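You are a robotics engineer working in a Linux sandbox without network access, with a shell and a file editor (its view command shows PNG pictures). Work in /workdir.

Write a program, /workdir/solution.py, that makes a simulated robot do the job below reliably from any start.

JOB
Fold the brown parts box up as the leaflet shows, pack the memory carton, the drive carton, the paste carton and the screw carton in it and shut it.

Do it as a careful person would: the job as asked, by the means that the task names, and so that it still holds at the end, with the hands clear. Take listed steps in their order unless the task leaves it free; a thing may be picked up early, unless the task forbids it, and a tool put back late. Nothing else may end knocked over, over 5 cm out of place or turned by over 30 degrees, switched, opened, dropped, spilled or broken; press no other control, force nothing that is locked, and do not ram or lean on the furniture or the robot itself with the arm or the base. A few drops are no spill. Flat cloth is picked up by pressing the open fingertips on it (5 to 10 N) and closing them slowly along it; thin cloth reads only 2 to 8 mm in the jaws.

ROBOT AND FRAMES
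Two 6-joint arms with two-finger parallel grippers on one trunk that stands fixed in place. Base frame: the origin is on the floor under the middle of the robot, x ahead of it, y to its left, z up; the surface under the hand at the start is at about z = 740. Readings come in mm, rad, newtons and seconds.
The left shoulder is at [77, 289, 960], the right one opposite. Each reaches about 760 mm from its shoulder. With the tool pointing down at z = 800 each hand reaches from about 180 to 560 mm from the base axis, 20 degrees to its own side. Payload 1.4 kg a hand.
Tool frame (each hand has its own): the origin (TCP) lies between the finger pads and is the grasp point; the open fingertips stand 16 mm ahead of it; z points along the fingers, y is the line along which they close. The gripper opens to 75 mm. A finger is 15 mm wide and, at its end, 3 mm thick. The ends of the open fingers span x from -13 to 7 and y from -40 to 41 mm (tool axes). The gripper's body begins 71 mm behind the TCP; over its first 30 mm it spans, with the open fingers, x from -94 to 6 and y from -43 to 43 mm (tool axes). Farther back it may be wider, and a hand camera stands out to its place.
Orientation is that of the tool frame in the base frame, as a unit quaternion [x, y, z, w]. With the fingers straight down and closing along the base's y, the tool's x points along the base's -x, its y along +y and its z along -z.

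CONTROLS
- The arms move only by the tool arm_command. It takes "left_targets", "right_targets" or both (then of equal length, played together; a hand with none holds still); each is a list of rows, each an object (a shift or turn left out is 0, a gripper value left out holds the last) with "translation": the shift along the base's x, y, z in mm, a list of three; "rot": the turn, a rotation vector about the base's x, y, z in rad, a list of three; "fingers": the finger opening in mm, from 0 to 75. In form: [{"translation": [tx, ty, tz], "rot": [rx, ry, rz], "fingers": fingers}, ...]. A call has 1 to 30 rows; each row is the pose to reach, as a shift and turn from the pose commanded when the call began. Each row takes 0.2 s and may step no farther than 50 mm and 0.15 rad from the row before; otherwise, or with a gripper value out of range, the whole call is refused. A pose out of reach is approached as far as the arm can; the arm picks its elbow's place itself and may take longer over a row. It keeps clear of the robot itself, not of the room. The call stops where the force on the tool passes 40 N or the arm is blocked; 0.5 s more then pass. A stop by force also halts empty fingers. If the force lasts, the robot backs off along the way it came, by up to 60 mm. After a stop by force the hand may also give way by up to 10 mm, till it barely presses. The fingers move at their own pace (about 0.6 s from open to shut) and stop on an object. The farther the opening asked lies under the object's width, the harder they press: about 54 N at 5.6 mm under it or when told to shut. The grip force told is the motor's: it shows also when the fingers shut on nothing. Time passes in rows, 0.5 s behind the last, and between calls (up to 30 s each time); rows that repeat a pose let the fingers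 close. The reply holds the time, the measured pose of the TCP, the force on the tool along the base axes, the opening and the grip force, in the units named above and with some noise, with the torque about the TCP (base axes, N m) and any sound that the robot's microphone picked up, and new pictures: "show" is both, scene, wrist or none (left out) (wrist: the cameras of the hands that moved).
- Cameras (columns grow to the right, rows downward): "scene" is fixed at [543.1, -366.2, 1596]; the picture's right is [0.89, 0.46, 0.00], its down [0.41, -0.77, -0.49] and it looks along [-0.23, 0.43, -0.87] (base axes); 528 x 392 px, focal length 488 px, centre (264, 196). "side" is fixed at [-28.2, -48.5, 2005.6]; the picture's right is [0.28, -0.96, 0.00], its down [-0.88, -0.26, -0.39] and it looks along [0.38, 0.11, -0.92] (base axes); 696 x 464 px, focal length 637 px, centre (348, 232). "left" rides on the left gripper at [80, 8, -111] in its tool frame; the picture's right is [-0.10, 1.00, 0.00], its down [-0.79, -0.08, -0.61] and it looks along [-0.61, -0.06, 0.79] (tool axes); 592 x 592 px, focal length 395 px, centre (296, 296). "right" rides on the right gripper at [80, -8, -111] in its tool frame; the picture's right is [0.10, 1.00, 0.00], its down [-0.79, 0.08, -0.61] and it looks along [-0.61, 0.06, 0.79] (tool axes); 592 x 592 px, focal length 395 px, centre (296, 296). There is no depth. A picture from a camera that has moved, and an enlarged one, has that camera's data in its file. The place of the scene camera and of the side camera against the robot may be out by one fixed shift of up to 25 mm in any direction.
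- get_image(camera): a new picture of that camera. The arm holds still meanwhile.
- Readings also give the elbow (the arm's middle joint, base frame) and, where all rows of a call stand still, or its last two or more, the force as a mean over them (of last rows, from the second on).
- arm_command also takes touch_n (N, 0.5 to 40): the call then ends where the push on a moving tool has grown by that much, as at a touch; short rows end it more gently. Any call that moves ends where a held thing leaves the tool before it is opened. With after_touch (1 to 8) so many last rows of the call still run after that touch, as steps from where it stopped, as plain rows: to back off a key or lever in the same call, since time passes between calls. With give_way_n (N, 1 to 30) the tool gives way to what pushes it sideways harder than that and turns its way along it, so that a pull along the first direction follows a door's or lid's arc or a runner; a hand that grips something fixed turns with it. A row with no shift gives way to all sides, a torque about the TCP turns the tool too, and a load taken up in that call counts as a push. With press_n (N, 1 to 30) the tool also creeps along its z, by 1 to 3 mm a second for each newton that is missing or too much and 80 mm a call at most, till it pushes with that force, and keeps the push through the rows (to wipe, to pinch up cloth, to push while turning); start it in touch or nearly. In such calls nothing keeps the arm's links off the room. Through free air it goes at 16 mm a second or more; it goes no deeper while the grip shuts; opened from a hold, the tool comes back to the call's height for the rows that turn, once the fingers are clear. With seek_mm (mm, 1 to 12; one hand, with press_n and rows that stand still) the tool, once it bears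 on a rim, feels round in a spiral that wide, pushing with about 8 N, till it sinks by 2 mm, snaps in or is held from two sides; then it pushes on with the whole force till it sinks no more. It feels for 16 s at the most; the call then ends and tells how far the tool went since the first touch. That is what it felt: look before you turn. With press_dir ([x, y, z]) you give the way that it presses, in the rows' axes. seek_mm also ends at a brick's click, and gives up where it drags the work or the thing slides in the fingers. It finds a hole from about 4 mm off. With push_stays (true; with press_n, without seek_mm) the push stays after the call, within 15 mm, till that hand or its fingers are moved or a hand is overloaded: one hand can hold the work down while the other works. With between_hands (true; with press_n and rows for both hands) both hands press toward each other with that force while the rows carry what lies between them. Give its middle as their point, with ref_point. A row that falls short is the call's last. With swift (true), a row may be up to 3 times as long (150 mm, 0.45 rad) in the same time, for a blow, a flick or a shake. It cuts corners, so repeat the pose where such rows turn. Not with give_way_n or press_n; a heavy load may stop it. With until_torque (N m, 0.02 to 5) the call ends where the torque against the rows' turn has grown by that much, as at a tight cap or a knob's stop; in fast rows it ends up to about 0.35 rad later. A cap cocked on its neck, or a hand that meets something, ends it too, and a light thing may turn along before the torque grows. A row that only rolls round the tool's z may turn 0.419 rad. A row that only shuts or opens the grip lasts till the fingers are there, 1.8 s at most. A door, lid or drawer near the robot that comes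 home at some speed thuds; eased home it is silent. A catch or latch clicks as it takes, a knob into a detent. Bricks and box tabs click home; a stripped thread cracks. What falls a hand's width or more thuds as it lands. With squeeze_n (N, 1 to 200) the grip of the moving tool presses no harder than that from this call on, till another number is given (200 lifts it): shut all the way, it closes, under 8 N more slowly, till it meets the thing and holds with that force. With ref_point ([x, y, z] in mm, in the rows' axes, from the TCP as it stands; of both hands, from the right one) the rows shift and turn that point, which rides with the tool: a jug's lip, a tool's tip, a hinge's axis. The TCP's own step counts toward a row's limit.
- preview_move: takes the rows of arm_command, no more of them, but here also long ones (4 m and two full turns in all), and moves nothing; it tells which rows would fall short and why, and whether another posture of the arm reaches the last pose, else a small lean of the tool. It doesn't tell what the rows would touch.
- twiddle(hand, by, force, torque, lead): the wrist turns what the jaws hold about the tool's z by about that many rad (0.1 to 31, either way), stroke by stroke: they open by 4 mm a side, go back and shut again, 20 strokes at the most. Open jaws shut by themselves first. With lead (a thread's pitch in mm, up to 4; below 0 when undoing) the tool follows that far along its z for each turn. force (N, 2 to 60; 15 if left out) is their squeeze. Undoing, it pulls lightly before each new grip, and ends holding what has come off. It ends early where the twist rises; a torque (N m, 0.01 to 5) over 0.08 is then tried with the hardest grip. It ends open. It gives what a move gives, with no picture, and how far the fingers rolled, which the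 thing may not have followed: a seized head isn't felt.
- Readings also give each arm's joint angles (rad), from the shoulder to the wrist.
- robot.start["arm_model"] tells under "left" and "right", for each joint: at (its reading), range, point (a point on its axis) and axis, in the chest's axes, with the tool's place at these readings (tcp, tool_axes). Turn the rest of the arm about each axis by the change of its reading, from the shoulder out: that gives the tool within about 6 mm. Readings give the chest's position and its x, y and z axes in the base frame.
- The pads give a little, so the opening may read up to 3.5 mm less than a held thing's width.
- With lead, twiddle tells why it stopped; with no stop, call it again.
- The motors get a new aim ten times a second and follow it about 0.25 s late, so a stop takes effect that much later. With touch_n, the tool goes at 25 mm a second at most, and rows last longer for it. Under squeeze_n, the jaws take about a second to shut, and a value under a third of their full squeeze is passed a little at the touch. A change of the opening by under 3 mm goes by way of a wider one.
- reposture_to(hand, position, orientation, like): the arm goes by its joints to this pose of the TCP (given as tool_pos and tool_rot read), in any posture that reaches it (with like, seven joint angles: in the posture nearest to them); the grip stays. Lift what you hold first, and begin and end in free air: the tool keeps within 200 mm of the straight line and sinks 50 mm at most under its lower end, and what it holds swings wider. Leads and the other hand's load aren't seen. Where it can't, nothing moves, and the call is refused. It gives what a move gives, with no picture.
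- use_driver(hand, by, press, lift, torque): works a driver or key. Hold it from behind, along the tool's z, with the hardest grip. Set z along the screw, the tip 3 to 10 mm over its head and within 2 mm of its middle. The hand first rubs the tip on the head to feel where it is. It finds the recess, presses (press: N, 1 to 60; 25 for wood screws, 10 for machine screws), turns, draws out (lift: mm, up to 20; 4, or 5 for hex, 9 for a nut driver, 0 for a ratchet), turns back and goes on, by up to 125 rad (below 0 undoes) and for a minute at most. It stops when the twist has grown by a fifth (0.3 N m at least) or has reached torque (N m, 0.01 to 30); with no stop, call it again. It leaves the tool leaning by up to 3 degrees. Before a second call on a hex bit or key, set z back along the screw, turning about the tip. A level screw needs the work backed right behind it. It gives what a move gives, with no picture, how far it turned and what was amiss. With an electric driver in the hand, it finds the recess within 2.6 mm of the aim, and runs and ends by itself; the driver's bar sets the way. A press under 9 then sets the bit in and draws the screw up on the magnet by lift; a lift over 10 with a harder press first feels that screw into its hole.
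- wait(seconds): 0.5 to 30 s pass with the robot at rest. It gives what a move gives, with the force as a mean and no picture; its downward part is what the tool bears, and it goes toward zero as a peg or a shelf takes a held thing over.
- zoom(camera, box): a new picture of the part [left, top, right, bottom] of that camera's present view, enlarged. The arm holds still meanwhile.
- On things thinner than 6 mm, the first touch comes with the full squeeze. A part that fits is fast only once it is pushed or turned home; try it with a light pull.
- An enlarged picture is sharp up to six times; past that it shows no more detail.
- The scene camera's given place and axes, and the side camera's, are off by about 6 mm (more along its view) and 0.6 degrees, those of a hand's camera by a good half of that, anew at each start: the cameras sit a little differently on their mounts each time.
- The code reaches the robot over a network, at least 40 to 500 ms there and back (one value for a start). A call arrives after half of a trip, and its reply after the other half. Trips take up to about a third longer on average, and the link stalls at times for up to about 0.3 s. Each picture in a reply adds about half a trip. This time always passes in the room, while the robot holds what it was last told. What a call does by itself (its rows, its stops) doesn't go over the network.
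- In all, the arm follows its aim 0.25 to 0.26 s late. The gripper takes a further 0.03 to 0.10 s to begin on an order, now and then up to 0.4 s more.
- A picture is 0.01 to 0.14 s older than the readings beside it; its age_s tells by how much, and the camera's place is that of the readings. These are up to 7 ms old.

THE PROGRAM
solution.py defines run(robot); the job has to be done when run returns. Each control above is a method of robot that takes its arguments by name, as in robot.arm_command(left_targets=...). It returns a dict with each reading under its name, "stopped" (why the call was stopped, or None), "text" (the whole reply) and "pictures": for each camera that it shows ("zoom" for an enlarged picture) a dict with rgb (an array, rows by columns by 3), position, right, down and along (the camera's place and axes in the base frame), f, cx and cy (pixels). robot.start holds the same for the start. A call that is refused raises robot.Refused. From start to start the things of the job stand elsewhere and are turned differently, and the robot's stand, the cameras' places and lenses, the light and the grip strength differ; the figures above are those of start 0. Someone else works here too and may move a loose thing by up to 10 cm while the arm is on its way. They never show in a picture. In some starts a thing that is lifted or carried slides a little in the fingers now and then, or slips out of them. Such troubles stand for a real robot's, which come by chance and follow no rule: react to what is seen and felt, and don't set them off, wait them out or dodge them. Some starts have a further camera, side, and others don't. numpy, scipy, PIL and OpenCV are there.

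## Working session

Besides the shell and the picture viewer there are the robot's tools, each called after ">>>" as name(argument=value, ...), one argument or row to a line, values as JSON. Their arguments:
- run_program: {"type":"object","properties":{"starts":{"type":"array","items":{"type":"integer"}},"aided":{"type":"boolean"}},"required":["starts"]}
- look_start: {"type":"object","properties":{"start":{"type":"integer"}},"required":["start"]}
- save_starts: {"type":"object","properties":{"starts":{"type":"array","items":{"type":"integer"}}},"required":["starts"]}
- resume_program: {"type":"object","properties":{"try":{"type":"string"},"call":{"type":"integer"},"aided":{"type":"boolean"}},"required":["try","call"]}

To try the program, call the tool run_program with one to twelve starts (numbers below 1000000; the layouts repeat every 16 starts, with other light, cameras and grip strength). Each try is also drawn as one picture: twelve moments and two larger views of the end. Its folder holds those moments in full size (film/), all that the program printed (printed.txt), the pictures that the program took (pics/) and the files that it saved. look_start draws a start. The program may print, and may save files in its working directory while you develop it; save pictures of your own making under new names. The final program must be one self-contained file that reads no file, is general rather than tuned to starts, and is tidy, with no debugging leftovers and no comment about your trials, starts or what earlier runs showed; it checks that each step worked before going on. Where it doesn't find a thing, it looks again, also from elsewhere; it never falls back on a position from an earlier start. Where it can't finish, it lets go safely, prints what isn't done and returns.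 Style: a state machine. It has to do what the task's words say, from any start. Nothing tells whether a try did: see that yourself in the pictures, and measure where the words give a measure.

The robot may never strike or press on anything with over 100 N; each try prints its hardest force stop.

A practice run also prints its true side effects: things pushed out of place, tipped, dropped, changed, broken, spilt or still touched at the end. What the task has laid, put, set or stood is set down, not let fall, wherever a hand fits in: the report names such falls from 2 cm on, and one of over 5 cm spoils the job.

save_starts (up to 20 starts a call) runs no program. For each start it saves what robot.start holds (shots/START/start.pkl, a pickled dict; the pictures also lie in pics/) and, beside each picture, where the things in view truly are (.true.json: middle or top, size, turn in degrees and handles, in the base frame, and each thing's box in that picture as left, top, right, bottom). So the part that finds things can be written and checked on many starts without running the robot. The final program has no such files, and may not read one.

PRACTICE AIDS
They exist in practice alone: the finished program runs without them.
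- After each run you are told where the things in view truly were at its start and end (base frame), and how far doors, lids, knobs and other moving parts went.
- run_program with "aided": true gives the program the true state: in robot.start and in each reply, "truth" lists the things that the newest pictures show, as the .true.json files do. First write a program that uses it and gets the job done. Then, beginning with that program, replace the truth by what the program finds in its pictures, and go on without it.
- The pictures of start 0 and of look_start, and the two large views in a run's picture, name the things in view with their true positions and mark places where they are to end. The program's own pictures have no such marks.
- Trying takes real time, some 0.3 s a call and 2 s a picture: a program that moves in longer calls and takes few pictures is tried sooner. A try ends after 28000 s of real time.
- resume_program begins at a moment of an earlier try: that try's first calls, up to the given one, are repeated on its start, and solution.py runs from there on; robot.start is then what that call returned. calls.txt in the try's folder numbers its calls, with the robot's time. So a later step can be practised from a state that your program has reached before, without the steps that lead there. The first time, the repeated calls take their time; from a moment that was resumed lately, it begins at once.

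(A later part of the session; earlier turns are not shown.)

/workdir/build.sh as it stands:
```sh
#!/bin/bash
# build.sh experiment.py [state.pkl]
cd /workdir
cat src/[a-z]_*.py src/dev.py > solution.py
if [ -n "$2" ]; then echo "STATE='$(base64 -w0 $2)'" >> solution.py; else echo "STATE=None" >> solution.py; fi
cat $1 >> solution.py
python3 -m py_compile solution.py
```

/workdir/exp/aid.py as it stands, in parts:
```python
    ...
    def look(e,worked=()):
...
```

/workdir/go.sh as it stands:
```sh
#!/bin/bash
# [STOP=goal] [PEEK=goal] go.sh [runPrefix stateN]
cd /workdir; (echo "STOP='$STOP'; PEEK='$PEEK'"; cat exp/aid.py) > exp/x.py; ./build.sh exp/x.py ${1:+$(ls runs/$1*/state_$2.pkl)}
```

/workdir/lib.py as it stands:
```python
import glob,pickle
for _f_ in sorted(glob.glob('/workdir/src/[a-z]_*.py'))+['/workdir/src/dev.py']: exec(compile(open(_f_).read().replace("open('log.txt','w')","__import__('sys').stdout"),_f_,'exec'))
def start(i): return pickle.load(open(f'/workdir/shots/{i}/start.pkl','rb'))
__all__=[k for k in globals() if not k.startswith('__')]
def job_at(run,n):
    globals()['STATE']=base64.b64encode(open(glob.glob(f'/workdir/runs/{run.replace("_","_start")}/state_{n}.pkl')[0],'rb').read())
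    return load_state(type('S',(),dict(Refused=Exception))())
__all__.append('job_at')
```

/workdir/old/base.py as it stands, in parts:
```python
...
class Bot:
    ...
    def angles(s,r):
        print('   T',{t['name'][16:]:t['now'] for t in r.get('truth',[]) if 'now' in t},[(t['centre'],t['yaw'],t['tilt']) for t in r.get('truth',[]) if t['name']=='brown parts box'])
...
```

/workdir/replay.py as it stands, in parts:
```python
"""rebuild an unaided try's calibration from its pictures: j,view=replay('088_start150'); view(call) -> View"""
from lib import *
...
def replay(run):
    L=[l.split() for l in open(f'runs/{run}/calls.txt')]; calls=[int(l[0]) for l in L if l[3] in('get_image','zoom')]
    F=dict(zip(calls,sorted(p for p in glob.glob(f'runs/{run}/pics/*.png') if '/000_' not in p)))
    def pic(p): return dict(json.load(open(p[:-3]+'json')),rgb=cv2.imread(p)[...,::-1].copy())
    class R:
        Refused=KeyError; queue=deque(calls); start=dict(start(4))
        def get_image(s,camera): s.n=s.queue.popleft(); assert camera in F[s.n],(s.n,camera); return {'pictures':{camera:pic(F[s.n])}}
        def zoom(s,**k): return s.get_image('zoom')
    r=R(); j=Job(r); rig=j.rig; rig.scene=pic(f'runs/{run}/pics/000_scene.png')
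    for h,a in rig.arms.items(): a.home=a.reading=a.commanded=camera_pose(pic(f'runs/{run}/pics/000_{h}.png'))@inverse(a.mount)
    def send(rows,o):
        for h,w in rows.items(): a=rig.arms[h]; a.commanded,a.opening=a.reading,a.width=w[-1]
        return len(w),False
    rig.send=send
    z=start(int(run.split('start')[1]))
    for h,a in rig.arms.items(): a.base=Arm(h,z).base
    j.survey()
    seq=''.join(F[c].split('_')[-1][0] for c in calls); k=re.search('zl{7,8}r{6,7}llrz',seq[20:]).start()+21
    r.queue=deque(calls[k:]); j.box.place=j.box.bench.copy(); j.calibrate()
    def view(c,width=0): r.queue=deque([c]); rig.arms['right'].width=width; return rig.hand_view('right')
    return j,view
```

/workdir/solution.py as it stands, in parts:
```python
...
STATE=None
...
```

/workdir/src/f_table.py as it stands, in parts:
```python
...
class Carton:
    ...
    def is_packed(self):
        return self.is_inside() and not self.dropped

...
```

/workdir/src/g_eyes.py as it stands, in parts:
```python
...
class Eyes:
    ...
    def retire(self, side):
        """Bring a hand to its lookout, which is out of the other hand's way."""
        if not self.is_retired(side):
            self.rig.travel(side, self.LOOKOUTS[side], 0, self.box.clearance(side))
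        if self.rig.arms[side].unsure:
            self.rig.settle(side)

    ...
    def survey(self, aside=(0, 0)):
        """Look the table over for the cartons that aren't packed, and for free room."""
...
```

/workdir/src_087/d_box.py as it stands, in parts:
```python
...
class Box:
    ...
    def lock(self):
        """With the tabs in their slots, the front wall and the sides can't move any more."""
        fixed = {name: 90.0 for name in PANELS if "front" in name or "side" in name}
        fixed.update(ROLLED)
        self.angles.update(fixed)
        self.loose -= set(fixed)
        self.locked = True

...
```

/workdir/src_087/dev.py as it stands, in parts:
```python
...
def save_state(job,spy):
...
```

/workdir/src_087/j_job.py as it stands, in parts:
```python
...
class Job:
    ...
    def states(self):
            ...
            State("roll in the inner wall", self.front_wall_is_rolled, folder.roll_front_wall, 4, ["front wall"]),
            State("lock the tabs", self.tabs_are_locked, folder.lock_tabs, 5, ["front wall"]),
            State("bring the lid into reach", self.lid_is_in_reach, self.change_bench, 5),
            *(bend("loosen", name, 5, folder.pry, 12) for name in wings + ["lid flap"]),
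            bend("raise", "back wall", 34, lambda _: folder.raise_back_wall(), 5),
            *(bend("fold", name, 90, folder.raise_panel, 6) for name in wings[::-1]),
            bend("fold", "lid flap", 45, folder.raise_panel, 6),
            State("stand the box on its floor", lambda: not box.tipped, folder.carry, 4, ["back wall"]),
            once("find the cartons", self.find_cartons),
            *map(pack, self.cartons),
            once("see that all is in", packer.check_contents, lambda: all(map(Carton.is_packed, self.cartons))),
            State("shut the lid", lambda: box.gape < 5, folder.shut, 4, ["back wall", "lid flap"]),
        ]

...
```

>>> run_program(
  starts=[6,7,15,1,5,11,4,14],
  aided=true,
)

```text
start 6: the program ran to its end; ended at 344 s after 201 calls; force stops 0; side effects: none; picture: runs/090_start6/film.png
truly, at the start (base frame, mm): brown parts box middle [504.0, 215.0, 741.0], turned -1.0 degrees; memory carton middle [578.0, -2.0, 749.0], turned -85.0 degrees; brown parts box inside top [504.0, 217.0, 743.0], turned -1.0 degrees; drive carton middle [429.0, -104.0, 749.0], turned 42.0 degrees; paste carton middle [681.0, -44.0, 750.0], turned 170.0 degrees; screw carton middle [702.0, -162.0, 750.0], turned 10.0 degrees; thumb screw middle [433.0, -500.0, 789.0], turned -90.0 degrees; brown parts box left side middle [393.0, 217.0, 741.0], turned to 0.0 degrees (shut 90.0, open 0.0); brown parts box left front ear middle [391.0, 120.0, 741.0], turned to -0.0 degrees (shut 90.0, open 0.0); thumb screw middle [433.0, -340.0, 789.0], turned -90.0 degrees; red shroud middle [475.0, -420.0, 787.0], turned -90.0 degrees; black fan middle [475.0, -456.0, 775.0], turned -90.0 degrees; brown parts box left back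 ear middle [395.0, 313.0, 741.0], turned to 0.0 degrees (shut 90.0, open 0.0); black fan middle [475.0, -384.0, 775.0], turned -90.0 degrees; graphics card middle [471.0, -417.0, 766.0], turned -90.0 degrees; thumb screw middle [517.0, -500.0, 789.0], turned -90.0 degrees
truly, at the end (base frame, mm): brown parts box middle [504.0, 215.0, 741.0], turned -1.0 degrees; memory carton middle [513.0, -100.0, 749.0], turned -119.0 degrees; brown parts box inside top [504.0, 217.0, 743.0], turned -1.0 degrees; drive carton middle [429.0, -104.0, 749.0], turned 42.0 degrees; paste carton middle [557.0, -152.0, 750.0], turned -168.0 degrees; screw carton middle [581.0, -106.0, 750.0], turned 18.0 degrees; yellow tray middle [455.0, -230.0, 752.0], turned -90.0 degrees; cracked fan middle [565.0, -235.0, 747.0], turned -82.0 degrees; brown parts box left side middle [393.0, 217.0, 741.0], turned to 0.0 degrees (shut 90.0, open 0.0); thumb screw middle [517.0, -340.0, 789.0], turned -90.0 degrees; brown parts box left back ear middle [395.0, 313.0, 741.0], turned to 0.0 degrees (shut 90.0, open 0.0); thumb screw middle [433.0, -340.0, 789.0], turned -90.0 degrees; brown parts box inner wall middle [501.0, 64.0, 741.0], turned to -0.0 degrees (shut 90.0, open 0.0); brown parts box left front ear middle [391.0, 120.0, 741.0], turned to -0.0 degrees (shut 90.0, open 0.0); brown parts box left lid wing middle [407.0, 407.0, 741.0], turned to 0.0 degrees (shut 90.0, open 0.0); brown parts box wall top middle [502.0, 91.0, 741.0], turned to -0.0 degrees (shut 90.0, open 0.0)
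truly, parts that move: brown parts box left side turns from 90 (shut) to 0 (open) degrees: 0 at the start, 0 to 0 on the way, 0 at the end; brown parts box left front ear turns from 90 (shut) to 0 (open) degrees: -0 at the start, -0 to -0 on the way, -0 at the end; brown parts box left back ear turns from 90 (shut) to 0 (open) degrees: 0 at the start, 0 to 0 on the way, 0 at the end; brown parts box front wall turns from 90 (shut) to 0 (open) degrees: -0 at the start, -0 to -0 on the way, -0 at the end; brown parts box wall top turns from 90 (shut) to 0 (open) degrees: -0 at the start, -0 to -0 on the way, -0 at the end; brown parts box inner wall turns from 90 (shut) to 0 (open) degrees: -0 at the start, -0 to -0 on the way, -0 at the end; brown parts box back wall turns from 90 (shut) to 0 (open) degrees: -0 at the start, -0 to -0 on the way, -0 at the end; brown parts box left lid wing turns from 90 (shut) to 0 (open) degrees: 0 at the start, 0 to 0 on the way, 0 at the end

start 7: the program ran to its end; ended at 193 s after 137 calls; force stops 0; side effects: none; picture: runs/090_start7/film.png
truly, at the start (base frame, mm): brown parts box middle [470.0, 292.0, 741.0], turned -2.0 degrees; memory carton middle [410.0, -62.0, 749.0], turned 116.0 degrees; brown parts box inside top [470.0, 294.0, 743.0], turned -2.0 degrees; drive carton middle [405.0, 80.0, 749.0], turned 30.0 degrees; paste carton middle [587.0, 46.0, 750.0], turned 2.0 degrees; screw carton middle [567.0, -95.0, 750.0], turned 63.0 degrees; thumb screw middle [383.0, -450.0, 789.0], turned -90.0 degrees; thumb screw middle [383.0, -290.0, 789.0], turned -90.0 degrees; red shroud middle [425.0, -370.0, 787.0], turned -90.0 degrees; black fan middle [425.0, -406.0, 775.0], turned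 -90.0 degrees; black fan middle [425.0, -334.0, 775.0], turned -90.0 degrees; graphics card middle [421.0, -367.0, 766.0], turned -90.0 degrees; thumb screw middle [467.0, -450.0, 789.0], turned -90.0 degrees; brown parts box left front ear middle [355.0, 199.0, 741.0], turned to -0.0 degrees (shut 90.0, open 0.0); brown parts box left side middle [359.0, 297.0, 741.0], turned to 0.0 degrees (shut 90.0, open 0.0); thumb screw middle [467.0, -290.0, 789.0], turned -90.0 degrees
truly, at the end (base frame, mm): brown parts box middle [470.0, 292.0, 741.0], turned -2.0 degrees; memory carton middle [410.0, -62.0, 749.0], turned 116.0 degrees; brown parts box inside top [470.0, 294.0, 743.0], turned -2.0 degrees; drive carton middle [405.0, 80.0, 749.0], turned 30.0 degrees; paste carton middle [491.0, -90.0, 750.0], turned 0.0 degrees; screw carton middle [567.0, -115.0, 750.0], turned 33.0 degrees; cracked fan middle [515.0, -185.0, 747.0], turned -82.0 degrees; thumb screw middle [467.0, -290.0, 789.0], turned -90.0 degrees; yellow tray middle [405.0, -180.0, 752.0], turned -90.0 degrees; brown parts box left side middle [359.0, 297.0, 741.0], turned to 0.0 degrees (shut 90.0, open 0.0); thumb screw middle [383.0, -290.0, 789.0], turned -90.0 degrees; brown parts box left front ear middle [355.0, 199.0, 741.0], turned to -0.0 degrees (shut 90.0, open 0.0); black fan middle [425.0, -334.0, 775.0], turned -90.0 degrees; brown parts box left back ear middle [363.0, 392.0, 741.0], turned to 0.0 degrees (shut 90.0, open 0.0); brown parts box front wall middle [466.0, 196.0, 741.0], turned to -0.0 degrees (shut 90.0, open 0.0); red shroud middle [425.0, -370.0, 787.0], turned -90.0 degrees
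truly, parts that move: brown parts box left front ear turns from 90 (shut) to 0 (open) degrees: -0 at the start, -0 to -0 on the way, -0 at the end; brown parts box left side turns from 90 (shut) to 0 (open) degrees: 0 at the start, 0 to 0 on the way, 0 at the end; brown parts box front wall turns from 90 (shut) to 0 (open) degrees: -0 at the start, -0 to -0 on the way, -0 at the end; brown parts box wall top turns from 90 (shut) to 0 (open) degrees: -0 at the start, -0 to -0 on the way, -0 at the end; brown parts box inner wall turns from 90 (shut) to 0 (open) degrees: -0 at the start, -0 to -0 on the way, -0 at the end; brown parts box left back ear turns from 90 (shut) to 0 (open) degrees: 0 at the start, 0 to 0 on the way, 0 at the end; brown parts box back wall turns from 90 (shut) to 0 (open) degrees: -0 at the start, -0 to -0 on the way, -0 at the end; brown parts box left lid wing turns from 90 (shut) to 0 (open) degrees: 0 at the start, 0 to 0 on the way, 0 at the end

start 15: the program ran to its end; ended at 279 s after 144 calls; force stops 0; side effects: none; picture: runs/090_start15/film.png
truly, at the start (base frame, mm): brown parts box middle [495.0, 183.0, 741.0], turned 3.0 degrees; memory carton middle [369.0, -131.0, 749.0], turned 78.0 degrees; brown parts box inside top [495.0, 185.0, 743.0], turned 3.0 degrees; drive carton middle [493.0, -156.0, 749.0], turned -139.0 degrees; paste carton middle [485.0, -64.0, 750.0], turned 121.0 degrees; screw carton middle [690.0, -90.0, 750.0], turned 40.0 degrees; brown parts box left side middle [384.0, 178.0, 741.0], turned to 0.0 degrees (shut 90.0, open 0.0); brown parts box left front ear middle [389.0, 80.0, 741.0], turned to -0.0 degrees (shut 90.0, open 0.0); yellow tray middle [405.0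, -280.0, 752.0], turned -90.0 degrees; brown parts box left back ear middle [379.0, 273.0, 741.0], turned to 0.0 degrees (shut 90.0, open 0.0); thumb screw middle [383.0, -390.0, 789.0], turned -90.0 degrees; brown parts box front wall middle [499.0, 87.0, 741.0], turned to -0.0 degrees (shut 90.0, open 0.0); brown parts box wall top middle [501.0, 59.0, 741.0], turned to -0.0 degrees (shut 90.0, open 0.0); cracked fan middle [515.0, -285.0, 747.0], turned -82.0 degrees; brown parts box back wall middle [490.0, 279.0, 741.0], turned to -0.0 degrees (shut 90.0, open 0.0); brown parts box inner wall middle [502.0, 32.0, 741.0], turned to -0.0 degrees (shut 90.0, open 0.0)
truly, at the end (base frame, mm): brown parts box middle [495.0, 183.0, 741.0], turned 3.0 degrees; memory carton middle [660.0, -169.0, 749.0], turned 17.0 degrees; brown parts box inside top [495.0, 185.0, 743.0], turned 3.0 degrees; drive carton middle [493.0, -156.0, 749.0], turned -139.0 degrees; paste carton middle [417.0, -173.0, 750.0], turned -90.0 degrees; screw carton middle [613.0, -133.0, 750.0], turned 1.0 degrees; cracked fan middle [515.0, -285.0, 747.0], turned -82.0 degrees; brown parts box left back ear middle [379.0, 273.0, 741.0], turned to 0.0 degrees (shut 90.0, open 0.0); brown parts box left side middle [384.0, 178.0, 741.0], turned to 0.0 degrees (shut 90.0, open 0.0); yellow tray middle [405.0, -280.0, 752.0], turned -90.0 degrees; brown parts box left lid wing middle [385.0, 368.0, 741.0], turned to 0.0 degrees (shut 90.0, open 0.0); thumb screw middle [467.0, -390.0, 789.0], turned -90.0 degrees; brown parts box inner wall middle [502.0, 32.0, 741.0], turned to -0.0 degrees (shut 90.0, open 0.0); brown parts box back wall middle [490.0, 279.0, 741.0], turned to -0.0 degrees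 (shut 90.0, open 0.0); brown parts box wall top middle [501.0, 59.0, 741.0], turned to -0.0 degrees (shut 90.0, open 0.0); brown parts box left front ear middle [389.0, 80.0, 741.0], turned to -0.0 degrees (shut 90.0, open 0.0)
truly, parts that move: brown parts box left side turns from 90 (shut) to 0 (open) degrees: 0 at the start, 0 to 0 on the way, 0 at the end; brown parts box left front ear turns from 90 (shut) to 0 (open) degrees: -0 at the start, -0 to -0 on the way, -0 at the end; brown parts box left back ear turns from 90 (shut) to 0 (open) degrees: 0 at the start, 0 to 0 on the way, 0 at the end; brown parts box front wall turns from 90 (shut) to 0 (open) degrees: -0 at the start, -0 to -0 on the way, -0 at the end; brown parts box wall top turns from 90 (shut) to 0 (open) degrees: -0 at the start, -0 to -0 on the way, -0 at the end; brown parts box back wall turns from 90 (shut) to 0 (open) degrees: -0 at the start, -0 to -0 on the way, -0 at the end; brown parts box inner wall turns from 90 (shut) to 0 (open) degrees: -0 at the start, -0 to -0 on the way, -0 at the end; brown parts box left lid wing turns from 90 (shut) to 0 (open) degrees: 0 at the start, 0 to 0 on the way, 0 at the end

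start 1: the program ran to its end; ended at 375 s after 235 calls; force stops 0; side effects: none; picture: runs/090_start1/film.png
truly, at the start (base frame, mm): brown parts box middle [425.0, 198.0, 741.0], turned -12.0 degrees; memory carton middle [630.0, -162.0, 749.0], turned 116.0 degrees; brown parts box inside top [425.0, 200.0, 743.0], turned -12.0 degrees; drive carton middle [386.0, -157.0, 749.0], turned -82.0 degrees; paste carton middle [380.0, -68.0, 750.0], turned 5.0 degrees; screw carton middle [463.0, -50.0, 750.0], turned -73.0 degrees; brown parts box left front ear middle [296.0, 126.0, 741.0], turned to -0.0 degrees (shut 90.0, open 0.0); brown parts box left side middle [316.0, 221.0, 741.0], turned to 0.0 degrees (shut 90.0, open 0.0); brown parts box front wall middle [405.0, 104.0, 741.0], turned to -0.0 degrees (shut 90.0, open 0.0); brown parts box wall top middle [399.0, 76.0, 741.0], turned to -0.0 degrees (shut 90.0, open 0.0); yellow tray middle [355.0, -280.0, 752.0], turned -90.0 degrees; brown parts box inner wall middle [393.0, 50.0, 741.0], turned to -0.0 degrees (shut 90.0, open 0.0); cracked fan middle [465.0, -285.0, 747.0], turned -82.0 degrees; thumb screw middle [333.0, -390.0, 789.0], turned -90.0 degrees; thumb screw middle [417.0, -390.0, 789.0], turned -90.0 degrees; brown parts box left back ear middle [336.0, 315.0, 741.0], turned to 0.0 degrees (shut 90.0, open 0.0)
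truly, at the end (base frame, mm): brown parts box middle [331.0, 193.0, 742.0], turned -18.0 degrees; memory carton middle [713.0, -148.0, 749.0], turned -163.0 degrees; brown parts box inside top [331.0, 195.0, 743.0], turned -18.0 degrees; drive carton middle [386.0, -157.0, 749.0], turned -82.0 degrees; paste carton middle [527.0, -144.0, 750.0], turned -68.0 degrees; screw carton middle [574.0, -131.0, 750.0], turned -168.0 degrees; brown parts box back wall middle [360.0, 285.0, 742.0], turned to -0.0 degrees (shut 90.0, open 0.0); cracked fan middle [465.0, -285.0, 747.0], turned -82.0 degrees; brown parts box left back ear middle [255.0, 318.0, 742.0], turned to 0.0 degrees (shut 90.0, open 0.0); brown parts box left side middle [225.0, 227.0, 741.0], turned to 0.0 degrees (shut 90.0, open 0.0); leaflet middle [572.0, 61.0, 874.0], turned -32.0 degrees; brown parts box lid middle [388.0, 371.0, 742.0], turned to 0.0 degrees (shut 90.0, open 0.0); brown parts box front wall middle [301.0, 101.0, 742.0], turned to 0.0 degrees (shut 90.0, open 0.0); brown parts box left lid wing middle [294.0, 405.0, 742.0], turned to 0.0 degrees (shut 90.0, open 0.0); yellow tray middle [355.0, -280.0, 752.0], turned -90.0 degrees; brown parts box right back ear middle [466.0, 250.0, 742.0], turned to 0.0 degrees (shut 90.0, open 0.0)
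truly, parts that move: brown parts box left front ear turns from 90 (shut) to 0 (open) degrees: -0 at the start, -0 to -0 on the way, -0 at the end; brown parts box left side turns from 90 (shut) to 0 (open) degrees: 0 at the start, 0 to 0 on the way, 0 at the end; brown parts box front wall turns from 90 (shut) to 0 (open) degrees: -0 at the start, -0 to -0 on the way, 0 at the end; brown parts box wall top turns from 90 (shut) to 0 (open) degrees: -0 at the start, -0 to -0 on the way, 0 at the end; brown parts box inner wall turns from 90 (shut) to 0 (open) degrees: -0 at the start, -0 to -0 on the way, 0 at the end; brown parts box left back ear turns from 90 (shut) to 0 (open) degrees: 0 at the start, 0 to 0 on the way, 0 at the end; brown parts box right front ear turns from 90 (shut) to 0 (open) degrees: -0 at the start, -0 to -0 on the way, 0 at the end; brown parts box back wall turns from 90 (shut) to 0 (open) degrees: -0 at the start, -0.1 to -0 on the way, -0 at the end

start 5: the program ran to its end; ended at 375 s after 257 calls; force stops 0; side effects: none; picture: runs/090_start5/film.png
truly, at the start (base frame, mm): brown parts box middle [476.0, 196.0, 741.0], turned 5.0 degrees; memory carton middle [658.0, -131.0, 749.0], turned -38.0 degrees; brown parts box inside top [475.0, 198.0, 743.0], turned 5.0 degrees; drive carton middle [455.0, -109.0, 749.0], turned 174.0 degrees; paste carton middle [392.0, -31.0, 750.0], turned 144.0 degrees; screw carton middle [551.0, -116.0, 750.0], turned 126.0 degrees; thumb screw middle [383.0, -500.0, 789.0], turned -90.0 degrees; thumb screw middle [467.0, -500.0, 789.0], turned -90.0 degrees; black fan middle [425.0, -456.0, 775.0], turned -90.0 degrees; red shroud middle [425.0, -420.0,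 787.0], turned -90.0 degrees; graphics card middle [421.0, -417.0, 766.0], turned -90.0 degrees; black fan middle [425.0, -384.0, 775.0], turned -90.0 degrees; thumb screw middle [383.0, -340.0, 789.0], turned -90.0 degrees; brown parts box left side middle [365.0, 186.0, 741.0], turned to 0.0 degrees (shut 90.0, open 0.0); brown parts box left front ear middle [374.0, 89.0, 741.0], turned to -0.0 degrees (shut 90.0, open 0.0); thumb screw middle [467.0, -340.0, 789.0], turned -90.0 degrees
truly, at the end (base frame, mm): brown parts box middle [476.0, 196.0, 741.0], turned 5.0 degrees; memory carton middle [632.0, -63.0, 749.0], turned 13.0 degrees; brown parts box inside top [475.0, 198.0, 743.0], turned 5.0 degrees; drive carton middle [455.0, -109.0, 749.0], turned 174.0 degrees; paste carton middle [583.0, -181.0, 750.0], turned -107.0 degrees; screw carton middle [493.0, -55.0, 750.0], turned -124.0 degrees; brown parts box left back ear middle [356.0, 281.0, 741.0], turned to 0.0 degrees (shut 90.0, open 0.0); brown parts box left side middle [365.0, 186.0, 741.0], turned to 0.0 degrees (shut 90.0, open 0.0); yellow tray middle [405.0, -230.0, 752.0], turned -90.0 degrees; brown parts box inner wall middle [490.0, 45.0, 741.0], turned to -0.0 degrees (shut 90.0, open 0.0); brown parts box left lid wing middle [358.0, 376.0, 741.0], turned to 0.0 degrees (shut 90.0, open 0.0); cracked fan middle [515.0, -235.0, 747.0], turned -82.0 degrees; brown parts box wall top middle [487.0, 72.0, 741.0], turned to -0.0 degrees (shut 90.0, open 0.0); brown parts box back wall middle [467.0, 292.0, 741.0], turned to -0.0 degrees (shut 90.0, open 0.0); brown parts box left front ear middle [374.0, 89.0, 741.0], turned to -0.0 degrees (shut 90.0, open 0.0); brown parts box front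 wall middle [485.0, 100.0, 741.0], turned to -0.0 degrees (shut 90.0, open 0.0)
truly, parts that move: brown parts box left side turns from 90 (shut) to 0 (open) degrees: 0 at the start, 0 to 0 on the way, 0 at the end; brown parts box left front ear turns from 90 (shut) to 0 (open) degrees: -0 at the start, -0 to -0 on the way, -0 at the end; brown parts box left back ear turns from 90 (shut) to 0 (open) degrees: 0 at the start, 0 to 0 on the way, 0 at the end; brown parts box front wall turns from 90 (shut) to 0 (open) degrees: -0 at the start, -0 to -0 on the way, -0 at the end; brown parts box wall top turns from 90 (shut) to 0 (open) degrees: -0 at the start, -0 to -0 on the way, -0 at the end; brown parts box inner wall turns from 90 (shut) to 0 (open) degrees: -0 at the start, -0 to -0 on the way, -0 at the end; brown parts box back wall turns from 90 (shut) to 0 (open) degrees: -0 at the start, -0 to -0 on the way, -0 at the end; brown parts box left lid wing turns from 90 (shut) to 0 (open) degrees: 0 at the start, 0 to 0 on the way, 0 at the end

start 11: the program ran to its end; ended at 312 s after 200 calls; force stops 0; side effects: none; picture: runs/090_start11/film.png
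truly, at the start (base frame, mm): brown parts box middle [494.0, 171.0, 741.0], turned -18.0 degrees; memory carton middle [544.0, -105.0, 749.0], turned -84.0 degrees; brown parts box inside top [494.0, 173.0, 743.0], turned -18.0 degrees; drive carton middle [639.0, -176.0, 749.0], turned 64.0 degrees; paste carton middle [438.0, -109.0, 750.0], turned -60.0 degrees; screw carton middle [626.0, -19.0, 750.0], turned 151.0 degrees; thumb screw middle [433.0, -550.0, 789.0], turned -90.0 degrees; red shroud middle [475.0, -470.0, 787.0], turned -90.0 degrees; thumb screw middle [433.0, -390.0, 789.0], turned -90.0 degrees; black fan middle [475.0, -506.0, 775.0], turned -90.0 degrees; black fan middle [475.0, -434.0, 775.0], turned -90.0 degrees; thumb screw middle [517.0, -550.0, 789.0], turned -90.0 degrees; graphics card middle [471.0, -467.0, 766.0], turned -90.0 degrees; thumb screw middle [517.0, -390.0, 789.0], turned -90.0 degrees; brown parts box left front ear middle [357.0, 113.0, 741.0], turned to -0.0 degrees (shut 90.0, open 0.0); brown parts box left side middle [388.0, 206.0, 741.0], turned to -0.0 degrees (shut 90.0, open 0.0)
truly, at the end (base frame, mm): brown parts box middle [494.0, 170.0, 742.0], turned -18.0 degrees; memory carton middle [577.0, -89.0, 749.0], turned -167.0 degrees; brown parts box inside top [494.0, 172.0, 743.0], turned -18.0 degrees; drive carton middle [410.0, -177.0, 749.0], turned 30.0 degrees; paste carton middle [572.0, -199.0, 750.0], turned 63.0 degrees; screw carton middle [500.0, -63.0, 750.0], turned 8.0 degrees; brown parts box inner wall middle [446.0, 26.0, 742.0], turned to -0.0 degrees (shut 90.0, open 0.0); brown parts box left side middle [388.0, 205.0, 742.0], turned to 0.0 degrees (shut 90.0, open 0.0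); brown parts box wall top middle [455.0, 53.0, 742.0], turned to -0.0 degrees (shut 90.0, open 0.0); brown parts box left back ear middle [418.0, 296.0, 742.0], turned to 0.0 degrees (shut 90.0, open 0.0); brown parts box front wall middle [464.0, 79.0, 742.0], turned to -0.0 degrees (shut 90.0, open 0.0); brown parts box left front ear middle [358.0, 113.0, 742.0], turned to -0.0 degrees (shut 90.0, open 0.0); yellow tray middle [455.0, -280.0, 752.0], turned -90.0 degrees; brown parts box right front ear middle [569.0, 43.0, 742.0], turned to -0.0 degrees (shut 90.0, open 0.0); brown parts box left lid wing middle [458.0, 383.0, 741.0], turned to 0.0 degrees (shut 90.0, open 0.0); cracked fan middle [565.0, -285.0, 747.0], turned -82.0 degrees
truly, parts that move: brown parts box left front ear turns from 90 (shut) to 0 (open) degrees: -0 at the start, -0 to -0 on the way, -0 at the end; brown parts box left side turns from 90 (shut) to 0 (open) degrees: -0 at the start, -0 to -0 on the way, 0 at the end; brown parts box inner wall turns from 90 (shut) to 0 (open) degrees: -0 at the start, -0 to -0 on the way, -0 at the end; brown parts box front wall turns from 90 (shut) to 0 (open) degrees: -0 at the start, -0 to -0 on the way, -0 at the end; brown parts box wall top turns from 90 (shut) to 0 (open) degrees: -0 at the start, -0 to -0 on the way, -0 at the end; brown parts box left back ear turns from 90 (shut) to 0 (open) degrees: 0 at the start, 0 to 0 on the way, 0 at the end; brown parts box back wall turns from 90 (shut) to 0 (open) degrees: -0 at the start, -0 to -0 on the way, -0 at the end; brown parts box left lid wing turns from 90 (shut) to 0 (open) degrees: 0 at the start, 0 to 0 on the way, 0 at the end

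start 4: the program ran to its end; ended at 271 s after 172 calls; force stops 0; side effects: none; picture: runs/090_start4/film.png
truly, at the start (base frame, mm): brown parts box middle [432.0, 163.0, 741.0], turned 3.0 degrees; memory carton middle [314.0, -54.0, 749.0], turned 180.0 degrees; brown parts box inside top [432.0, 165.0, 743.0], turned 3.0 degrees; drive carton middle [576.0, -72.0, 749.0], turned 109.0 degrees; paste carton middle [497.0, -112.0, 750.0], turned -138.0 degrees; screw carton middle [299.0, -158.0, 750.0], turned -164.0 degrees; yellow tray middle [355.0, -280.0, 752.0], turned -90.0 degrees; brown parts box left front ear middle [326.0, 60.0, 741.0], turned to -0.0 degrees (shut 90.0, open 0.0); brown parts box left side middle [321.0, 158.0, 741.0], turned to 0.0 degrees (shut 90.0, open 0.0); brown parts box inner wall middle [439.0, 12.0, 741.0], turned to -0.0 degrees (shut 90.0, open 0.0); cracked fan middle [465.0, -285.0, 747.0], turned -82.0 degrees; brown parts box wall top middle [438.0, 39.0, 741.0], turned to -0.0 degrees (shut 90.0, open 0.0); thumb screw middle [333.0, -390.0, 789.0], turned -90.0 degrees; brown parts box left back ear middle [317.0, 253.0, 741.0], turned to 0.0 degrees (shut 90.0, open 0.0); brown parts box front wall middle [437.0, 67.0, 741.0], turned to -0.0 degrees (shut 90.0, open 0.0); thumb screw middle [417.0, -390.0, 789.0], turned -90.0 degrees
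truly, at the end (base frame, mm): brown parts box middle [432.0, 163.0, 741.0], turned 3.0 degrees; memory carton middle [314.0, -54.0, 749.0], turned 180.0 degrees; brown parts box inside top [432.0, 165.0, 743.0], turned 3.0 degrees; drive carton middle [431.0, -95.0, 749.0], turned 60.0 degrees; paste carton middle [554.0, -181.0, 750.0], turned 135.0 degrees; screw carton middle [314.0, -178.0, 750.0], turned -179.0 degrees; brown parts box left back ear middle [317.0, 253.0, 741.0], turned to 0.0 degrees (shut 90.0, open 0.0); yellow tray middle [355.0, -280.0, 752.0], turned -90.0 degrees; brown parts box left side middle [321.0, 158.0, 741.0], turned to 0.0 degrees (shut 90.0, open 0.0); brown parts box left lid wing middle [323.0, 348.0, 741.0], turned to 0.0 degrees (shut 90.0, open 0.0); thumb screw middle [333.0, -390.0, 789.0], turned -90.0 degrees; brown parts box back wall middle [428.0, 259.0, 741.0], turned to -0.0 degrees (shut 90.0, open 0.0); brown parts box lid middle [423.0, 350.0, 741.0], turned to -0.0 degrees (shut 90.0, open 0.0); thumb screw middle [417.0, -390.0, 789.0], turned -90.0 degrees; cracked fan middle [465.0, -285.0, 747.0], turned -82.0 degrees; brown parts box left front ear middle [326.0, 60.0, 741.0], turned to -0.0 degrees (shut 90.0, open 0.0)
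truly, parts that move: brown parts box left front ear turns from 90 (shut) to 0 (open) degrees: -0 at the start, -0 to -0 on the way, -0 at the end; brown parts box left side turns from 90 (shut) to 0 (open) degrees: 0 at the start, 0 to 0 on the way, 0 at the end; brown parts box inner wall turns from 90 (shut) to 0 (open) degrees: -0 at the start, -0 to -0 on the way, -0 at the end; brown parts box wall top turns from 90 (shut) to 0 (open) degrees: -0 at the start, -0 to -0 on the way, -0 at the end; brown parts box left back ear turns from 90 (shut) to 0 (open) degrees: 0 at the start, 0 to 0 on the way, 0 at the end; brown parts box front wall turns from 90 (shut) to 0 (open) degrees: -0 at the start, -0 to -0 on the way, -0 at the end; brown parts box left lid wing turns from 90 (shut) to 0 (open) degrees: 0 at the start, 0 to 0 on the way, 0 at the end; brown parts box back wall turns from 90 (shut) to 0 (open) degrees: -0 at the start, -0 to -0 on the way, -0 at the end

start 14: the program ran to its end; ended at 305 s after 212 calls; force stops 0; side effects: none; picture: runs/090_start14/film.png
truly, at the start (base frame, mm): brown parts box middle [393.0, 107.0, 741.0], turned 16.0 degrees; memory carton middle [365.0, -139.0, 749.0], turned -69.0 degrees; brown parts box inside top [392.0, 108.0, 743.0], turned 16.0 degrees; drive carton middle [461.0, -161.0, 749.0], turned -144.0 degrees; paste carton middle [653.0, -88.0, 750.0], turned -156.0 degrees; screw carton middle [567.0, -104.0, 750.0], turned 167.0 degrees; yellow tray middle [355.0, -280.0, 752.0], turned -90.0 degrees; brown parts box left side middle [286.0, 75.0, 741.0], turned to 0.0 degrees (shut 90.0, open 0.0); brown parts box left back ear middle [259.0, 167.0, 741.0],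 turned to 0.0 degrees (shut 90.0, open 0.0); brown parts box back wall middle [365.0, 199.0, 741.0], turned to -0.0 degrees (shut 90.0, open 0.0); cracked fan middle [465.0, -285.0, 747.0], turned -82.0 degrees; thumb screw middle [333.0, -390.0, 789.0], turned -90.0 degrees; brown parts box inner wall middle [436.0, -39.0, 741.0], turned to -0.0 degrees (shut 90.0, open 0.0); brown parts box left front ear middle [314.0, -18.0, 741.0], turned to -0.0 degrees (shut 90.0, open 0.0); thumb screw middle [417.0, -390.0, 789.0], turned -90.0 degrees; brown parts box front wall middle [420.0, 14.0, 741.0], turned to -0.0 degrees (shut 90.0, open 0.0)
truly, at the end (base frame, mm): brown parts box middle [393.0, 107.0, 741.0], turned 16.0 degrees; memory carton middle [613.0, -176.0, 749.0], turned -168.0 degrees; brown parts box inside top [392.0, 108.0, 743.0], turned 16.0 degrees; drive carton middle [461.0, -161.0, 749.0], turned -144.0 degrees; paste carton middle [515.0, -192.0, 750.0], turned -100.0 degrees; screw carton middle [592.0, -113.0, 750.0], turned -152.0 degrees; brown parts box lid middle [340.0, 286.0, 741.0], turned to -0.0 degrees (shut 90.0, open 0.0); brown parts box inner wall middle [436.0, -39.0, 741.0], turned to -0.0 degrees (shut 90.0, open 0.0); brown parts box left lid wing middle [242.0, 261.0, 741.0], turned to 0.0 degrees (shut 90.0, open 0.0); cracked fan middle [465.0, -285.0, 747.0], turned -82.0 degrees; brown parts box back wall middle [365.0, 199.0, 741.0], turned to -0.0 degrees (shut 90.0, open 0.0); brown parts box lid flap middle [315.0, 369.0, 741.0], turned to 0.0 degrees (shut 90.0, open 0.0); brown parts box left back ear middle [259.0, 167.0, 741.0], turned to 0.0 degrees (shut 90.0, open 0.0); brown parts box wall top middle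 [428.0, -12.0, 741.0], turned to -0.0 degrees (shut 90.0, open 0.0); brown parts box right lid wing middle [435.0, 318.0, 741.0], turned to 0.0 degrees (shut 90.0, open 0.0); brown parts box front wall middle [420.0, 14.0, 741.0], turned to -0.0 degrees (shut 90.0, open 0.0)
truly, parts that move: brown parts box left side turns from 90 (shut) to 0 (open) degrees: 0 at the start, 0 to 0 on the way, 0 at the end; brown parts box left back ear turns from 90 (shut) to 0 (open) degrees: 0 at the start, 0 to 0 on the way, 0 at the end; brown parts box back wall turns from 90 (shut) to 0 (open) degrees: -0 at the start, -0 to -0 on the way, -0 at the end; brown parts box inner wall turns from 90 (shut) to 0 (open) degrees: -0 at the start, -0 to -0 on the way, -0 at the end; brown parts box left front ear turns from 90 (shut) to 0 (open) degrees: -0 at the start, -0 to -0 on the way, -0 at the end; brown parts box front wall turns from 90 (shut) to 0 (open) degrees: -0 at the start, -0 to -0 on the way, -0 at the end; brown parts box left lid wing turns from 90 (shut) to 0 (open) degrees: 0 at the start, 0 to 0 on the way, 0 at the end; brown parts box lid turns from 90 (shut) to 0 (open) degrees: -0 at the start, -0 to -0 on the way, -0 at the end
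```

```bash
cd /workdir; for d in runs/090_*; do echo "== $d"; grep -v "^ *File\|^    \|^$" $d/log.txt | cut -c1-120; done
```

```text
== runs/090_start1
56 D mem r589s-78 l36 at24 way48 dir75 err(-6,-0,0)  
71 T mem r548s-75 l28 at-2 way121 r429s75 err(-1,2,1)  
--
86 T pas r399s-32 l35 at-20 way319 r640s-19 err(7,-10,-22)  
98 D pas r638s-38 l42 at33 way30 dir23 err(-3,-0,1)  
113 T pas r611s-38 l41 at20 way204 r441s-24 err(-2,5,-1)  
128 T pas r440s-22 l10 at1 way68 r402s-31 err(-2,2,2)  
   !#144 stopped in row 4 (right hand): the held thing left the tool; the commanded pose is now the measured one
143 T pas r406s-30 l20 at-21 way126 r530s74 err(-13,-6,21) tilt0/10/0 
no drag
159 T mem r431s77 l41 at-21 way240 r670s3 err(-0,-4,2)  
no drag
174 T pas r516s-85 l10 at-11 way105 r422s68 err(-3,4,2)  
189 T pas r425s70 l35 at-20 way179 r580s-62 err(2,1,2)  
201 D pas r581s-61 l42 at20 way53 dir61 err(40,-61,-19)  
218 T scr r481s76 l35 at-7 way193 r590s-4 err(2,19,0)  
232 D scr r593s-2 l42 at1 way66 dir28 err(-4,2,-1)  
== runs/090_start11
57 T dri r594s53 l35 at-9 way234 r367s11 err(-5,-1,0)  
72 T scr r633s-55 l41 at-0 way204 r450s13 err(-5,1,0)  
--
87 T pas r423s-87 l35 at20 way229 r650s3 err(-4,1,-1)  
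99 D pas r648s2 l42 at-14 way61 dir2 err(-14,-0,0)  
114 T pas r600s2 l28 at2 way174 r426s0 err(-2,1,0)  
129 T pas r427s2 l35 at-20 way227 r590s57 err(-0,-1,1)  
143 D pas r590s56 l42 at21 way80 dir56 err(-12,3,-4)  
158 T mem r520s75 l35 at-21 way130 r650s-10 err(1,-4,1)  
170 D mem r652s-10 l42 at-20 way100 dir10 err(-6,-1,0)  
no far place
185 T scr r453s15 l20 at-8 way157 r570s-22 err(-3,-2,2)  
197 D scr r571s-22 l42 at-11 way76 dir22 err(-7,1,1)  
== runs/090_start14
58 T pas r626s6 l35 at3 way205 r431s4 err(-3,-1,0)  
--
73 T pas r432s6 l41 at-20 way257 r670s3 err(-3,0,2)  
85 D pas r664s3 l42 at-17 way100 dir3 err(-43,-48,0)  
100 T pas r608s-2 l35 at3 way180 r444s18 err(2,-1,-1)  
115 T pas r444s20 l20 at-21 way87 r530s-68 err(-2,-5,3)  
127 D pas r529s-67 l42 at16 way78 dir67 err(-8,7,0)  
142 T mem r335s86 l35 at-21 way323 r650s-4 err(-5,-6,-1)  
154 D mem r648s-5 l42 at-22 way101 dir35 err(2,3,0)  
169 T pas r457s-66 l20 at21 way46 r490s69 err(-3,1,-2)  
182 D pas r489s70 l42 at-20 way30 dir55 err(-4,-4,0)  
197 T scr r541s-33 l41 at7 way121 r660s9 err(2,0,1)  
209 D scr r657s10 l42 at-4 way102 dir10 err(-2,-5,0)  
== runs/090_start15
54 D scr r663s22 l42 at-8 way24 dir0 err(-6,-7,0)  
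69 T scr r642s24 l41 at-7 way219 r435s4 err(-1,0,4)  
--
84 T pas r490s-88 l10 at-1 way132 r378s70 err(-3,3,0)  
no far place
no far place
100 T mem r349s49 l41 at-21 way358 r680s4 err(-3,1,0)  
112 D mem r675s4 l42 at-20 way63 dir4 err(4,4,0)  
no far place
129 T scr r438s7 l41 at-7 way238 r660s-17 err(-0,4,1)  
141 D scr r658s-15 l42 at-9 way88 dir15 err(-5,1,0)  
== runs/090_start4
58 T dri r567s84 l41 at-0 way148 r426s30 err(-1,-0,-1)  
--
73 T pas r480s18 l35 at-20 way191 r660s-15 err(-4,0,-0)  
85 D pas r660s-16 l42 at-23 way72 dir16 err(-12,2,1)  
100 T pas r599s-16 l28 at2 way169 r430s41 err(-9,1,-2)  
115 T pas r437s41 l20 at-21 way126 r560s-61 err(-0,4,1)  
127 D pas r562s-60 l42 at20 way75 dir60 err(-15,3,1)  
no far place
142 T pas r500s-60 l41 at20 way126 r600s-61 err(-4,4,-1)  
154 D pas r600s-61 l42 at20 way104 dir61 err(-17,8,1)  
169 T scr r281s-17 l0 at0 way22 r283s-27 err(3,2,0)  
no far place
== runs/090_start5
54 D mem r621s-53 l26 at26 way24 dir30 err(-1,-4,1)  
69 T scr r526s-73 l10 at-1 way171 r370s61 err(-3,4,0)  
84 T mem r603s-54 l41 at21 way112 r494s71 err(-2,6,-0)  
--
99 T pas r427s-75 l35 at20 way281 r650s-13 err(-5,2,-1)  
111 D pas r645s-14 l42 at-20 way60 dir14 err(-6,1,-1)  
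126 T pas r592s-16 l28 at2 way246 r387s-36 err(-1,-0,-0)  
0 T pas r388s-36 l35 at-20 way245 r590s-56 err(-245,0,37)  issed the paste carton
158 D pas r461s-33 l42 at-10 way45 dir33 err(1,-0,-1)  
173 T mem r493s73 l41 at-21 way191 r680s-9 err(-2,1,1)  
185 D mem r680s-10 l42 at-24 way59 dir10 err(1,4,0)  
198 D pas r418s-34 l15 at9 way24 dir15 err(-1,2,0)  
213 T pas r402s-37 l35 at20 way251 r570s61 err(2,-1,-1)  
227 D pas r570s62 l42 at22 way41 dir62 err(-8,3,-1)  
242 T scr r370s60 l35 at-0 way210 r580s30 err(-2,4,-3)  
254 D scr r579s28 l42 at5 way90 dir28 err(-10,1,0)  
== runs/090_start6
55 D mem r597s67 l26 at20 way24 dir75 err(-1,5,0)  
70 T mem r572s65 l35 at-9 way101 r489s37 err(-5,2,0)  
82 D pas r664s-32 l36 at32 way36 dir0 err(-27,-0,-1)  
94 D pas r662s-34 l42 at10 way36 dir0 err(-12,3,0)  
109 T pas r639s-35 l41 at20 way135 r530s-15 err(0,4,-2)  
121 D scr r659s0 l42 at3 way36 dir30 err(-7,-1,2)  
138 T scr r630s-1 l35 at-7 way110 r560s39 err(-5,2,-1)  
153 T scr r564s41 l28 at2 way210 r388s-35 err(-4,-1,2)  
168 T scr r392s-34 l10 at-9 way81 r348s-24 err(0,3,0)  
--
0 T pas r531s-17 l41 at20 way168 r680s-5 err(-168,0,-19)  ton isn't where it was
no drag
no far place
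no far place
no far place
186 T scr r349s-24 l20 at-8 way232 r580s-1 err(-2,1,-0)  
198 D scr r580s-2 l42 at-6 way30 dir2 err(-5,6,-1)  
== runs/090_start7
0 T pas r631s-32 l35 at-20 way150 r489s-28 err(-150,0,2)  issed the paste carton
--
77 T pas r547s-36 l41 at-20 way170 r680s4 err(0,-5,-1)  
89 D pas r675s2 l42 at-18 way65 dir2 err(-6,4,0)  
104 T pas r617s3 l35 at3 way138 r479s-26 err(1,3,-0)  
no far place
no far place
no far place
119 T scr r544s43 l20 at0 way219 r362s53 err(2,7,0)  
134 T scr r361s52 l20 at-0 way222 r540s17 err(2,-1,-4)  
no drag
```

```bash
cd /workdir && cat > mkstate.py <<'E'
from replay import *
import os
j,view=replay('088_start150'); spy=j.rig.robot; spy.n=528; spy.truth={}
b=j.box; b.bench[1]=50; b.place=b.bench.copy(); b.angles.update({k:90 for k in b.angles}|{'tipped':0,'back wall':38,'lid':3,'lid flap':58,'left lid wing':97,'right lid wing':98}); b.lock()
spy.queue=deque([529,530,531]); j.eyes.look(['back wall']); print(b.place,b.angles['back wall'],j.eyes.fit.quality,j.table.edge)
j.cartons[2].place=None
spy.queue=deque([533,535,537,539,541]); j.eyes.survey(); print([(c.place,c.size,c.is_packed()) for c in j.cartons])
for c in j.cartons: c.former=[]
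j.eyes.retire('right')
for a in j.rig.arms.values(): a.unsure=True
j.done={'survey','calibrate','find_cartons'}; j.current=[s.goal for s in j.states()].index('pack the paste carton'); j.goal='pack'; j.off=np.zeros(3); j.rig.clicks=2
j.cams={k:{a:b for a,b in v.items() if a!='rgb'} for k,v in start(150)['pictures'].items()}; print(j.cams.keys())
os.chdir('runs/088_start150'); save_state(j,spy)
E
python3 mkstate.py && PEEK=paste ./go.sh 088_start150 528
```

```text
[434.8  53.6   0.6] 40 0.3990677718490232 344.0
[(array([469.2,  73.2,   1.5]), array([76., 38., 18.]), True), (array([399. ,  80.4,  90. ]), array([60., 36., 18.]), True), (array([543.6, -74.1,  84. ]), array([26., 20., 72.]), False), (array([ 703.4, -165.9,   12. ]), array([46., 34., 20.]), False)]
dict_keys(['scene', 'right', 'left', 'side'])ls: cannot access 'runs/088_start150*/state_528.pkl': No such file or directory
```

>>> resume_program(
  try="088_start150",
  call=528,
  aided=true,
)

```text
start 150: the program crashed; ended at 1037 s after 0 calls; force stops 0; side effects: none; picture: runs/091_start150/film.png
truly, at the start (base frame, mm): brown parts box middle [504.0, 215.0, 741.0], turned -1.0 degrees; memory carton middle [578.0, -2.0, 749.0], turned -85.0 degrees; brown parts box inside top [504.0, 217.0, 743.0], turned -1.0 degrees; drive carton middle [429.0, -104.0, 749.0], turned 42.0 degrees; paste carton middle [681.0, -44.0, 750.0], turned 170.0 degrees; screw carton middle [702.0, -162.0, 750.0], turned 10.0 degrees; thumb screw middle [433.0, -500.0, 789.0], turned -90.0 degrees; black fan middle [475.0, -456.0, 775.0], turned -90.0 degrees; red shroud middle [475.0, -420.0, 787.0], turned -90.0 degrees; thumb screw middle [517.0, -500.0, 789.0], turned -90.0 degrees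; thumb screw middle [433.0, -340.0, 789.0], turned -90.0 degrees; black fan middle [475.0, -384.0, 775.0], turned -90.0 degrees; graphics card middle [471.0, -417.0, 766.0], turned -90.0 degrees; thumb screw middle [517.0, -340.0, 789.0], turned -90.0 degrees; brown parts box left side middle [393.0, 217.0, 741.0], turned to 0.0 degrees (shut 90.0, open 0.0); brown parts box left front ear middle [391.0, 120.0, 741.0], turned to -0.0 degrees (shut 90.0, open 0.0)
truly, at the end (base frame, mm): brown parts box middle [436.0, 56.0, 741.0], turned 0.0 degrees; memory carton middle [468.0, 80.0, 752.0], turned -180.0 degrees; brown parts box inside top [436.0, 58.0, 743.0], turned 0.0 degrees; drive carton middle [396.0, 82.0, 752.0], turned 88.0 degrees; paste carton middle [548.0, -71.0, 776.0], turned 174.0 degrees; screw carton middle [702.0, -162.0, 750.0], turned 10.0 degrees; brown parts box lid flap middle [435.0, 261.0, 883.0], turned to 54.2 degrees (shut 90.0, open 0.0); brown parts box left lid wing middle [356.0, 204.0, 834.0], turned to 98.0 degrees (shut 90.0, open 0.0); brown parts box lid middle [435.0, 214.0, 818.0], turned to 1.9 degrees (shut 90.0, open 0.0); brown parts box left front ear middle [378.0, -12.0, 767.0], turned to 89.6 degrees (shut 90.0, open 0.0); brown parts box wall top middle [436.0, -12.0, 791.0], turned to 78.9 degrees (shut 90.0, open 0.0); brown parts box right lid wing middle [514.0, 205.0, 834.0], turned to 100.0 degrees (shut 90.0, open 0.0); brown parts box left back ear middle [376.0, 124.0, 767.0], turned to 90.4 degrees (shut 90.0, open 0.0); brown parts box front wall middle [436.0, -16.0, 766.0], turned to 89.5 degrees (shut 90.0, open 0.0); brown parts box inner wall middle [436.0, -8.0, 768.0], turned to 100.1 degrees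 (shut 90.0, open 0.0); brown parts box left side middle [349.0, 56.0, 766.0], turned to 88.8 degrees (shut 90.0, open 0.0)
truly, parts that move: brown parts box left side turns from 90 (shut) to 0 (open) degrees: 0 at the start, 0 to 147 on the way, 88.8 at the end; brown parts box left front ear turns from 90 (shut) to 0 (open) degrees: -0 at the start, -29 to 152 on the way, 89.6 at the end; brown parts box left back ear turns from 90 (shut) to 0 (open) degrees: 0 at the start, -26.2 to 158 on the way, 90.4 at the end; brown parts box front wall turns from 90 (shut) to 0 (open) degrees: -0 at the start, -0.3 to 90.5 on the way, 89.5 at the end; brown parts box wall top turns from 90 (shut) to 0 (open) degrees: -0 at the start, -0 to 98 on the way, 78.9 at the end; brown parts box inner wall turns from 90 (shut) to 0 (open) degrees: -0 at the start, -0 to 110.4 on the way, 100.1 at the end; brown parts box left lid wing turns from 90 (shut) to 0 (open) degrees: 0 at the start, 0 to 166.1 on the way, 98 at the end; brown parts box back wall turns from 90 (shut) to 0 (open) degrees: -0 at the start, -0.8 to 90.5 on the way, 40.4 at the end
Traceback (most recent call last):
  File "solution.py", line 2306, in run
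    else: j=Job(spy); spy.rig=j.rig; j.off=np.zeros(3)
            ~~~^^^^^
  File "solution.py", line 2081, in __init__
    self.rig, self.box, self.table = Rig(robot), Box(), Table()
                                     ~~~^^^^^^^
  File "solution.py", line 270, in __init__
    self.arms = {side: Arm(side, robot.start) for side in HANDS}
                       ~~~^^^^^^^^^^^^^^^^^^^
  File "solution.py", line 179, in __init__
    self.mount = inverse(self.reading) @ camera_pose(start["pictures"][side])
                                                     ~~~~~~~~~~~~~~~~~^^^^^^
KeyError: 'left'
```

```bash
cd /workdir && sed -i "s/os.chdir('runs\/088_start150');/spy.n=528; os.chdir('runs\/088_start150');/" mkstate.py && python3 mkstate.py >/dev/null && PEEK=paste ./go.sh 088_start150 528 && grep -c "^STATE='" solution.py
```

```text
1
```

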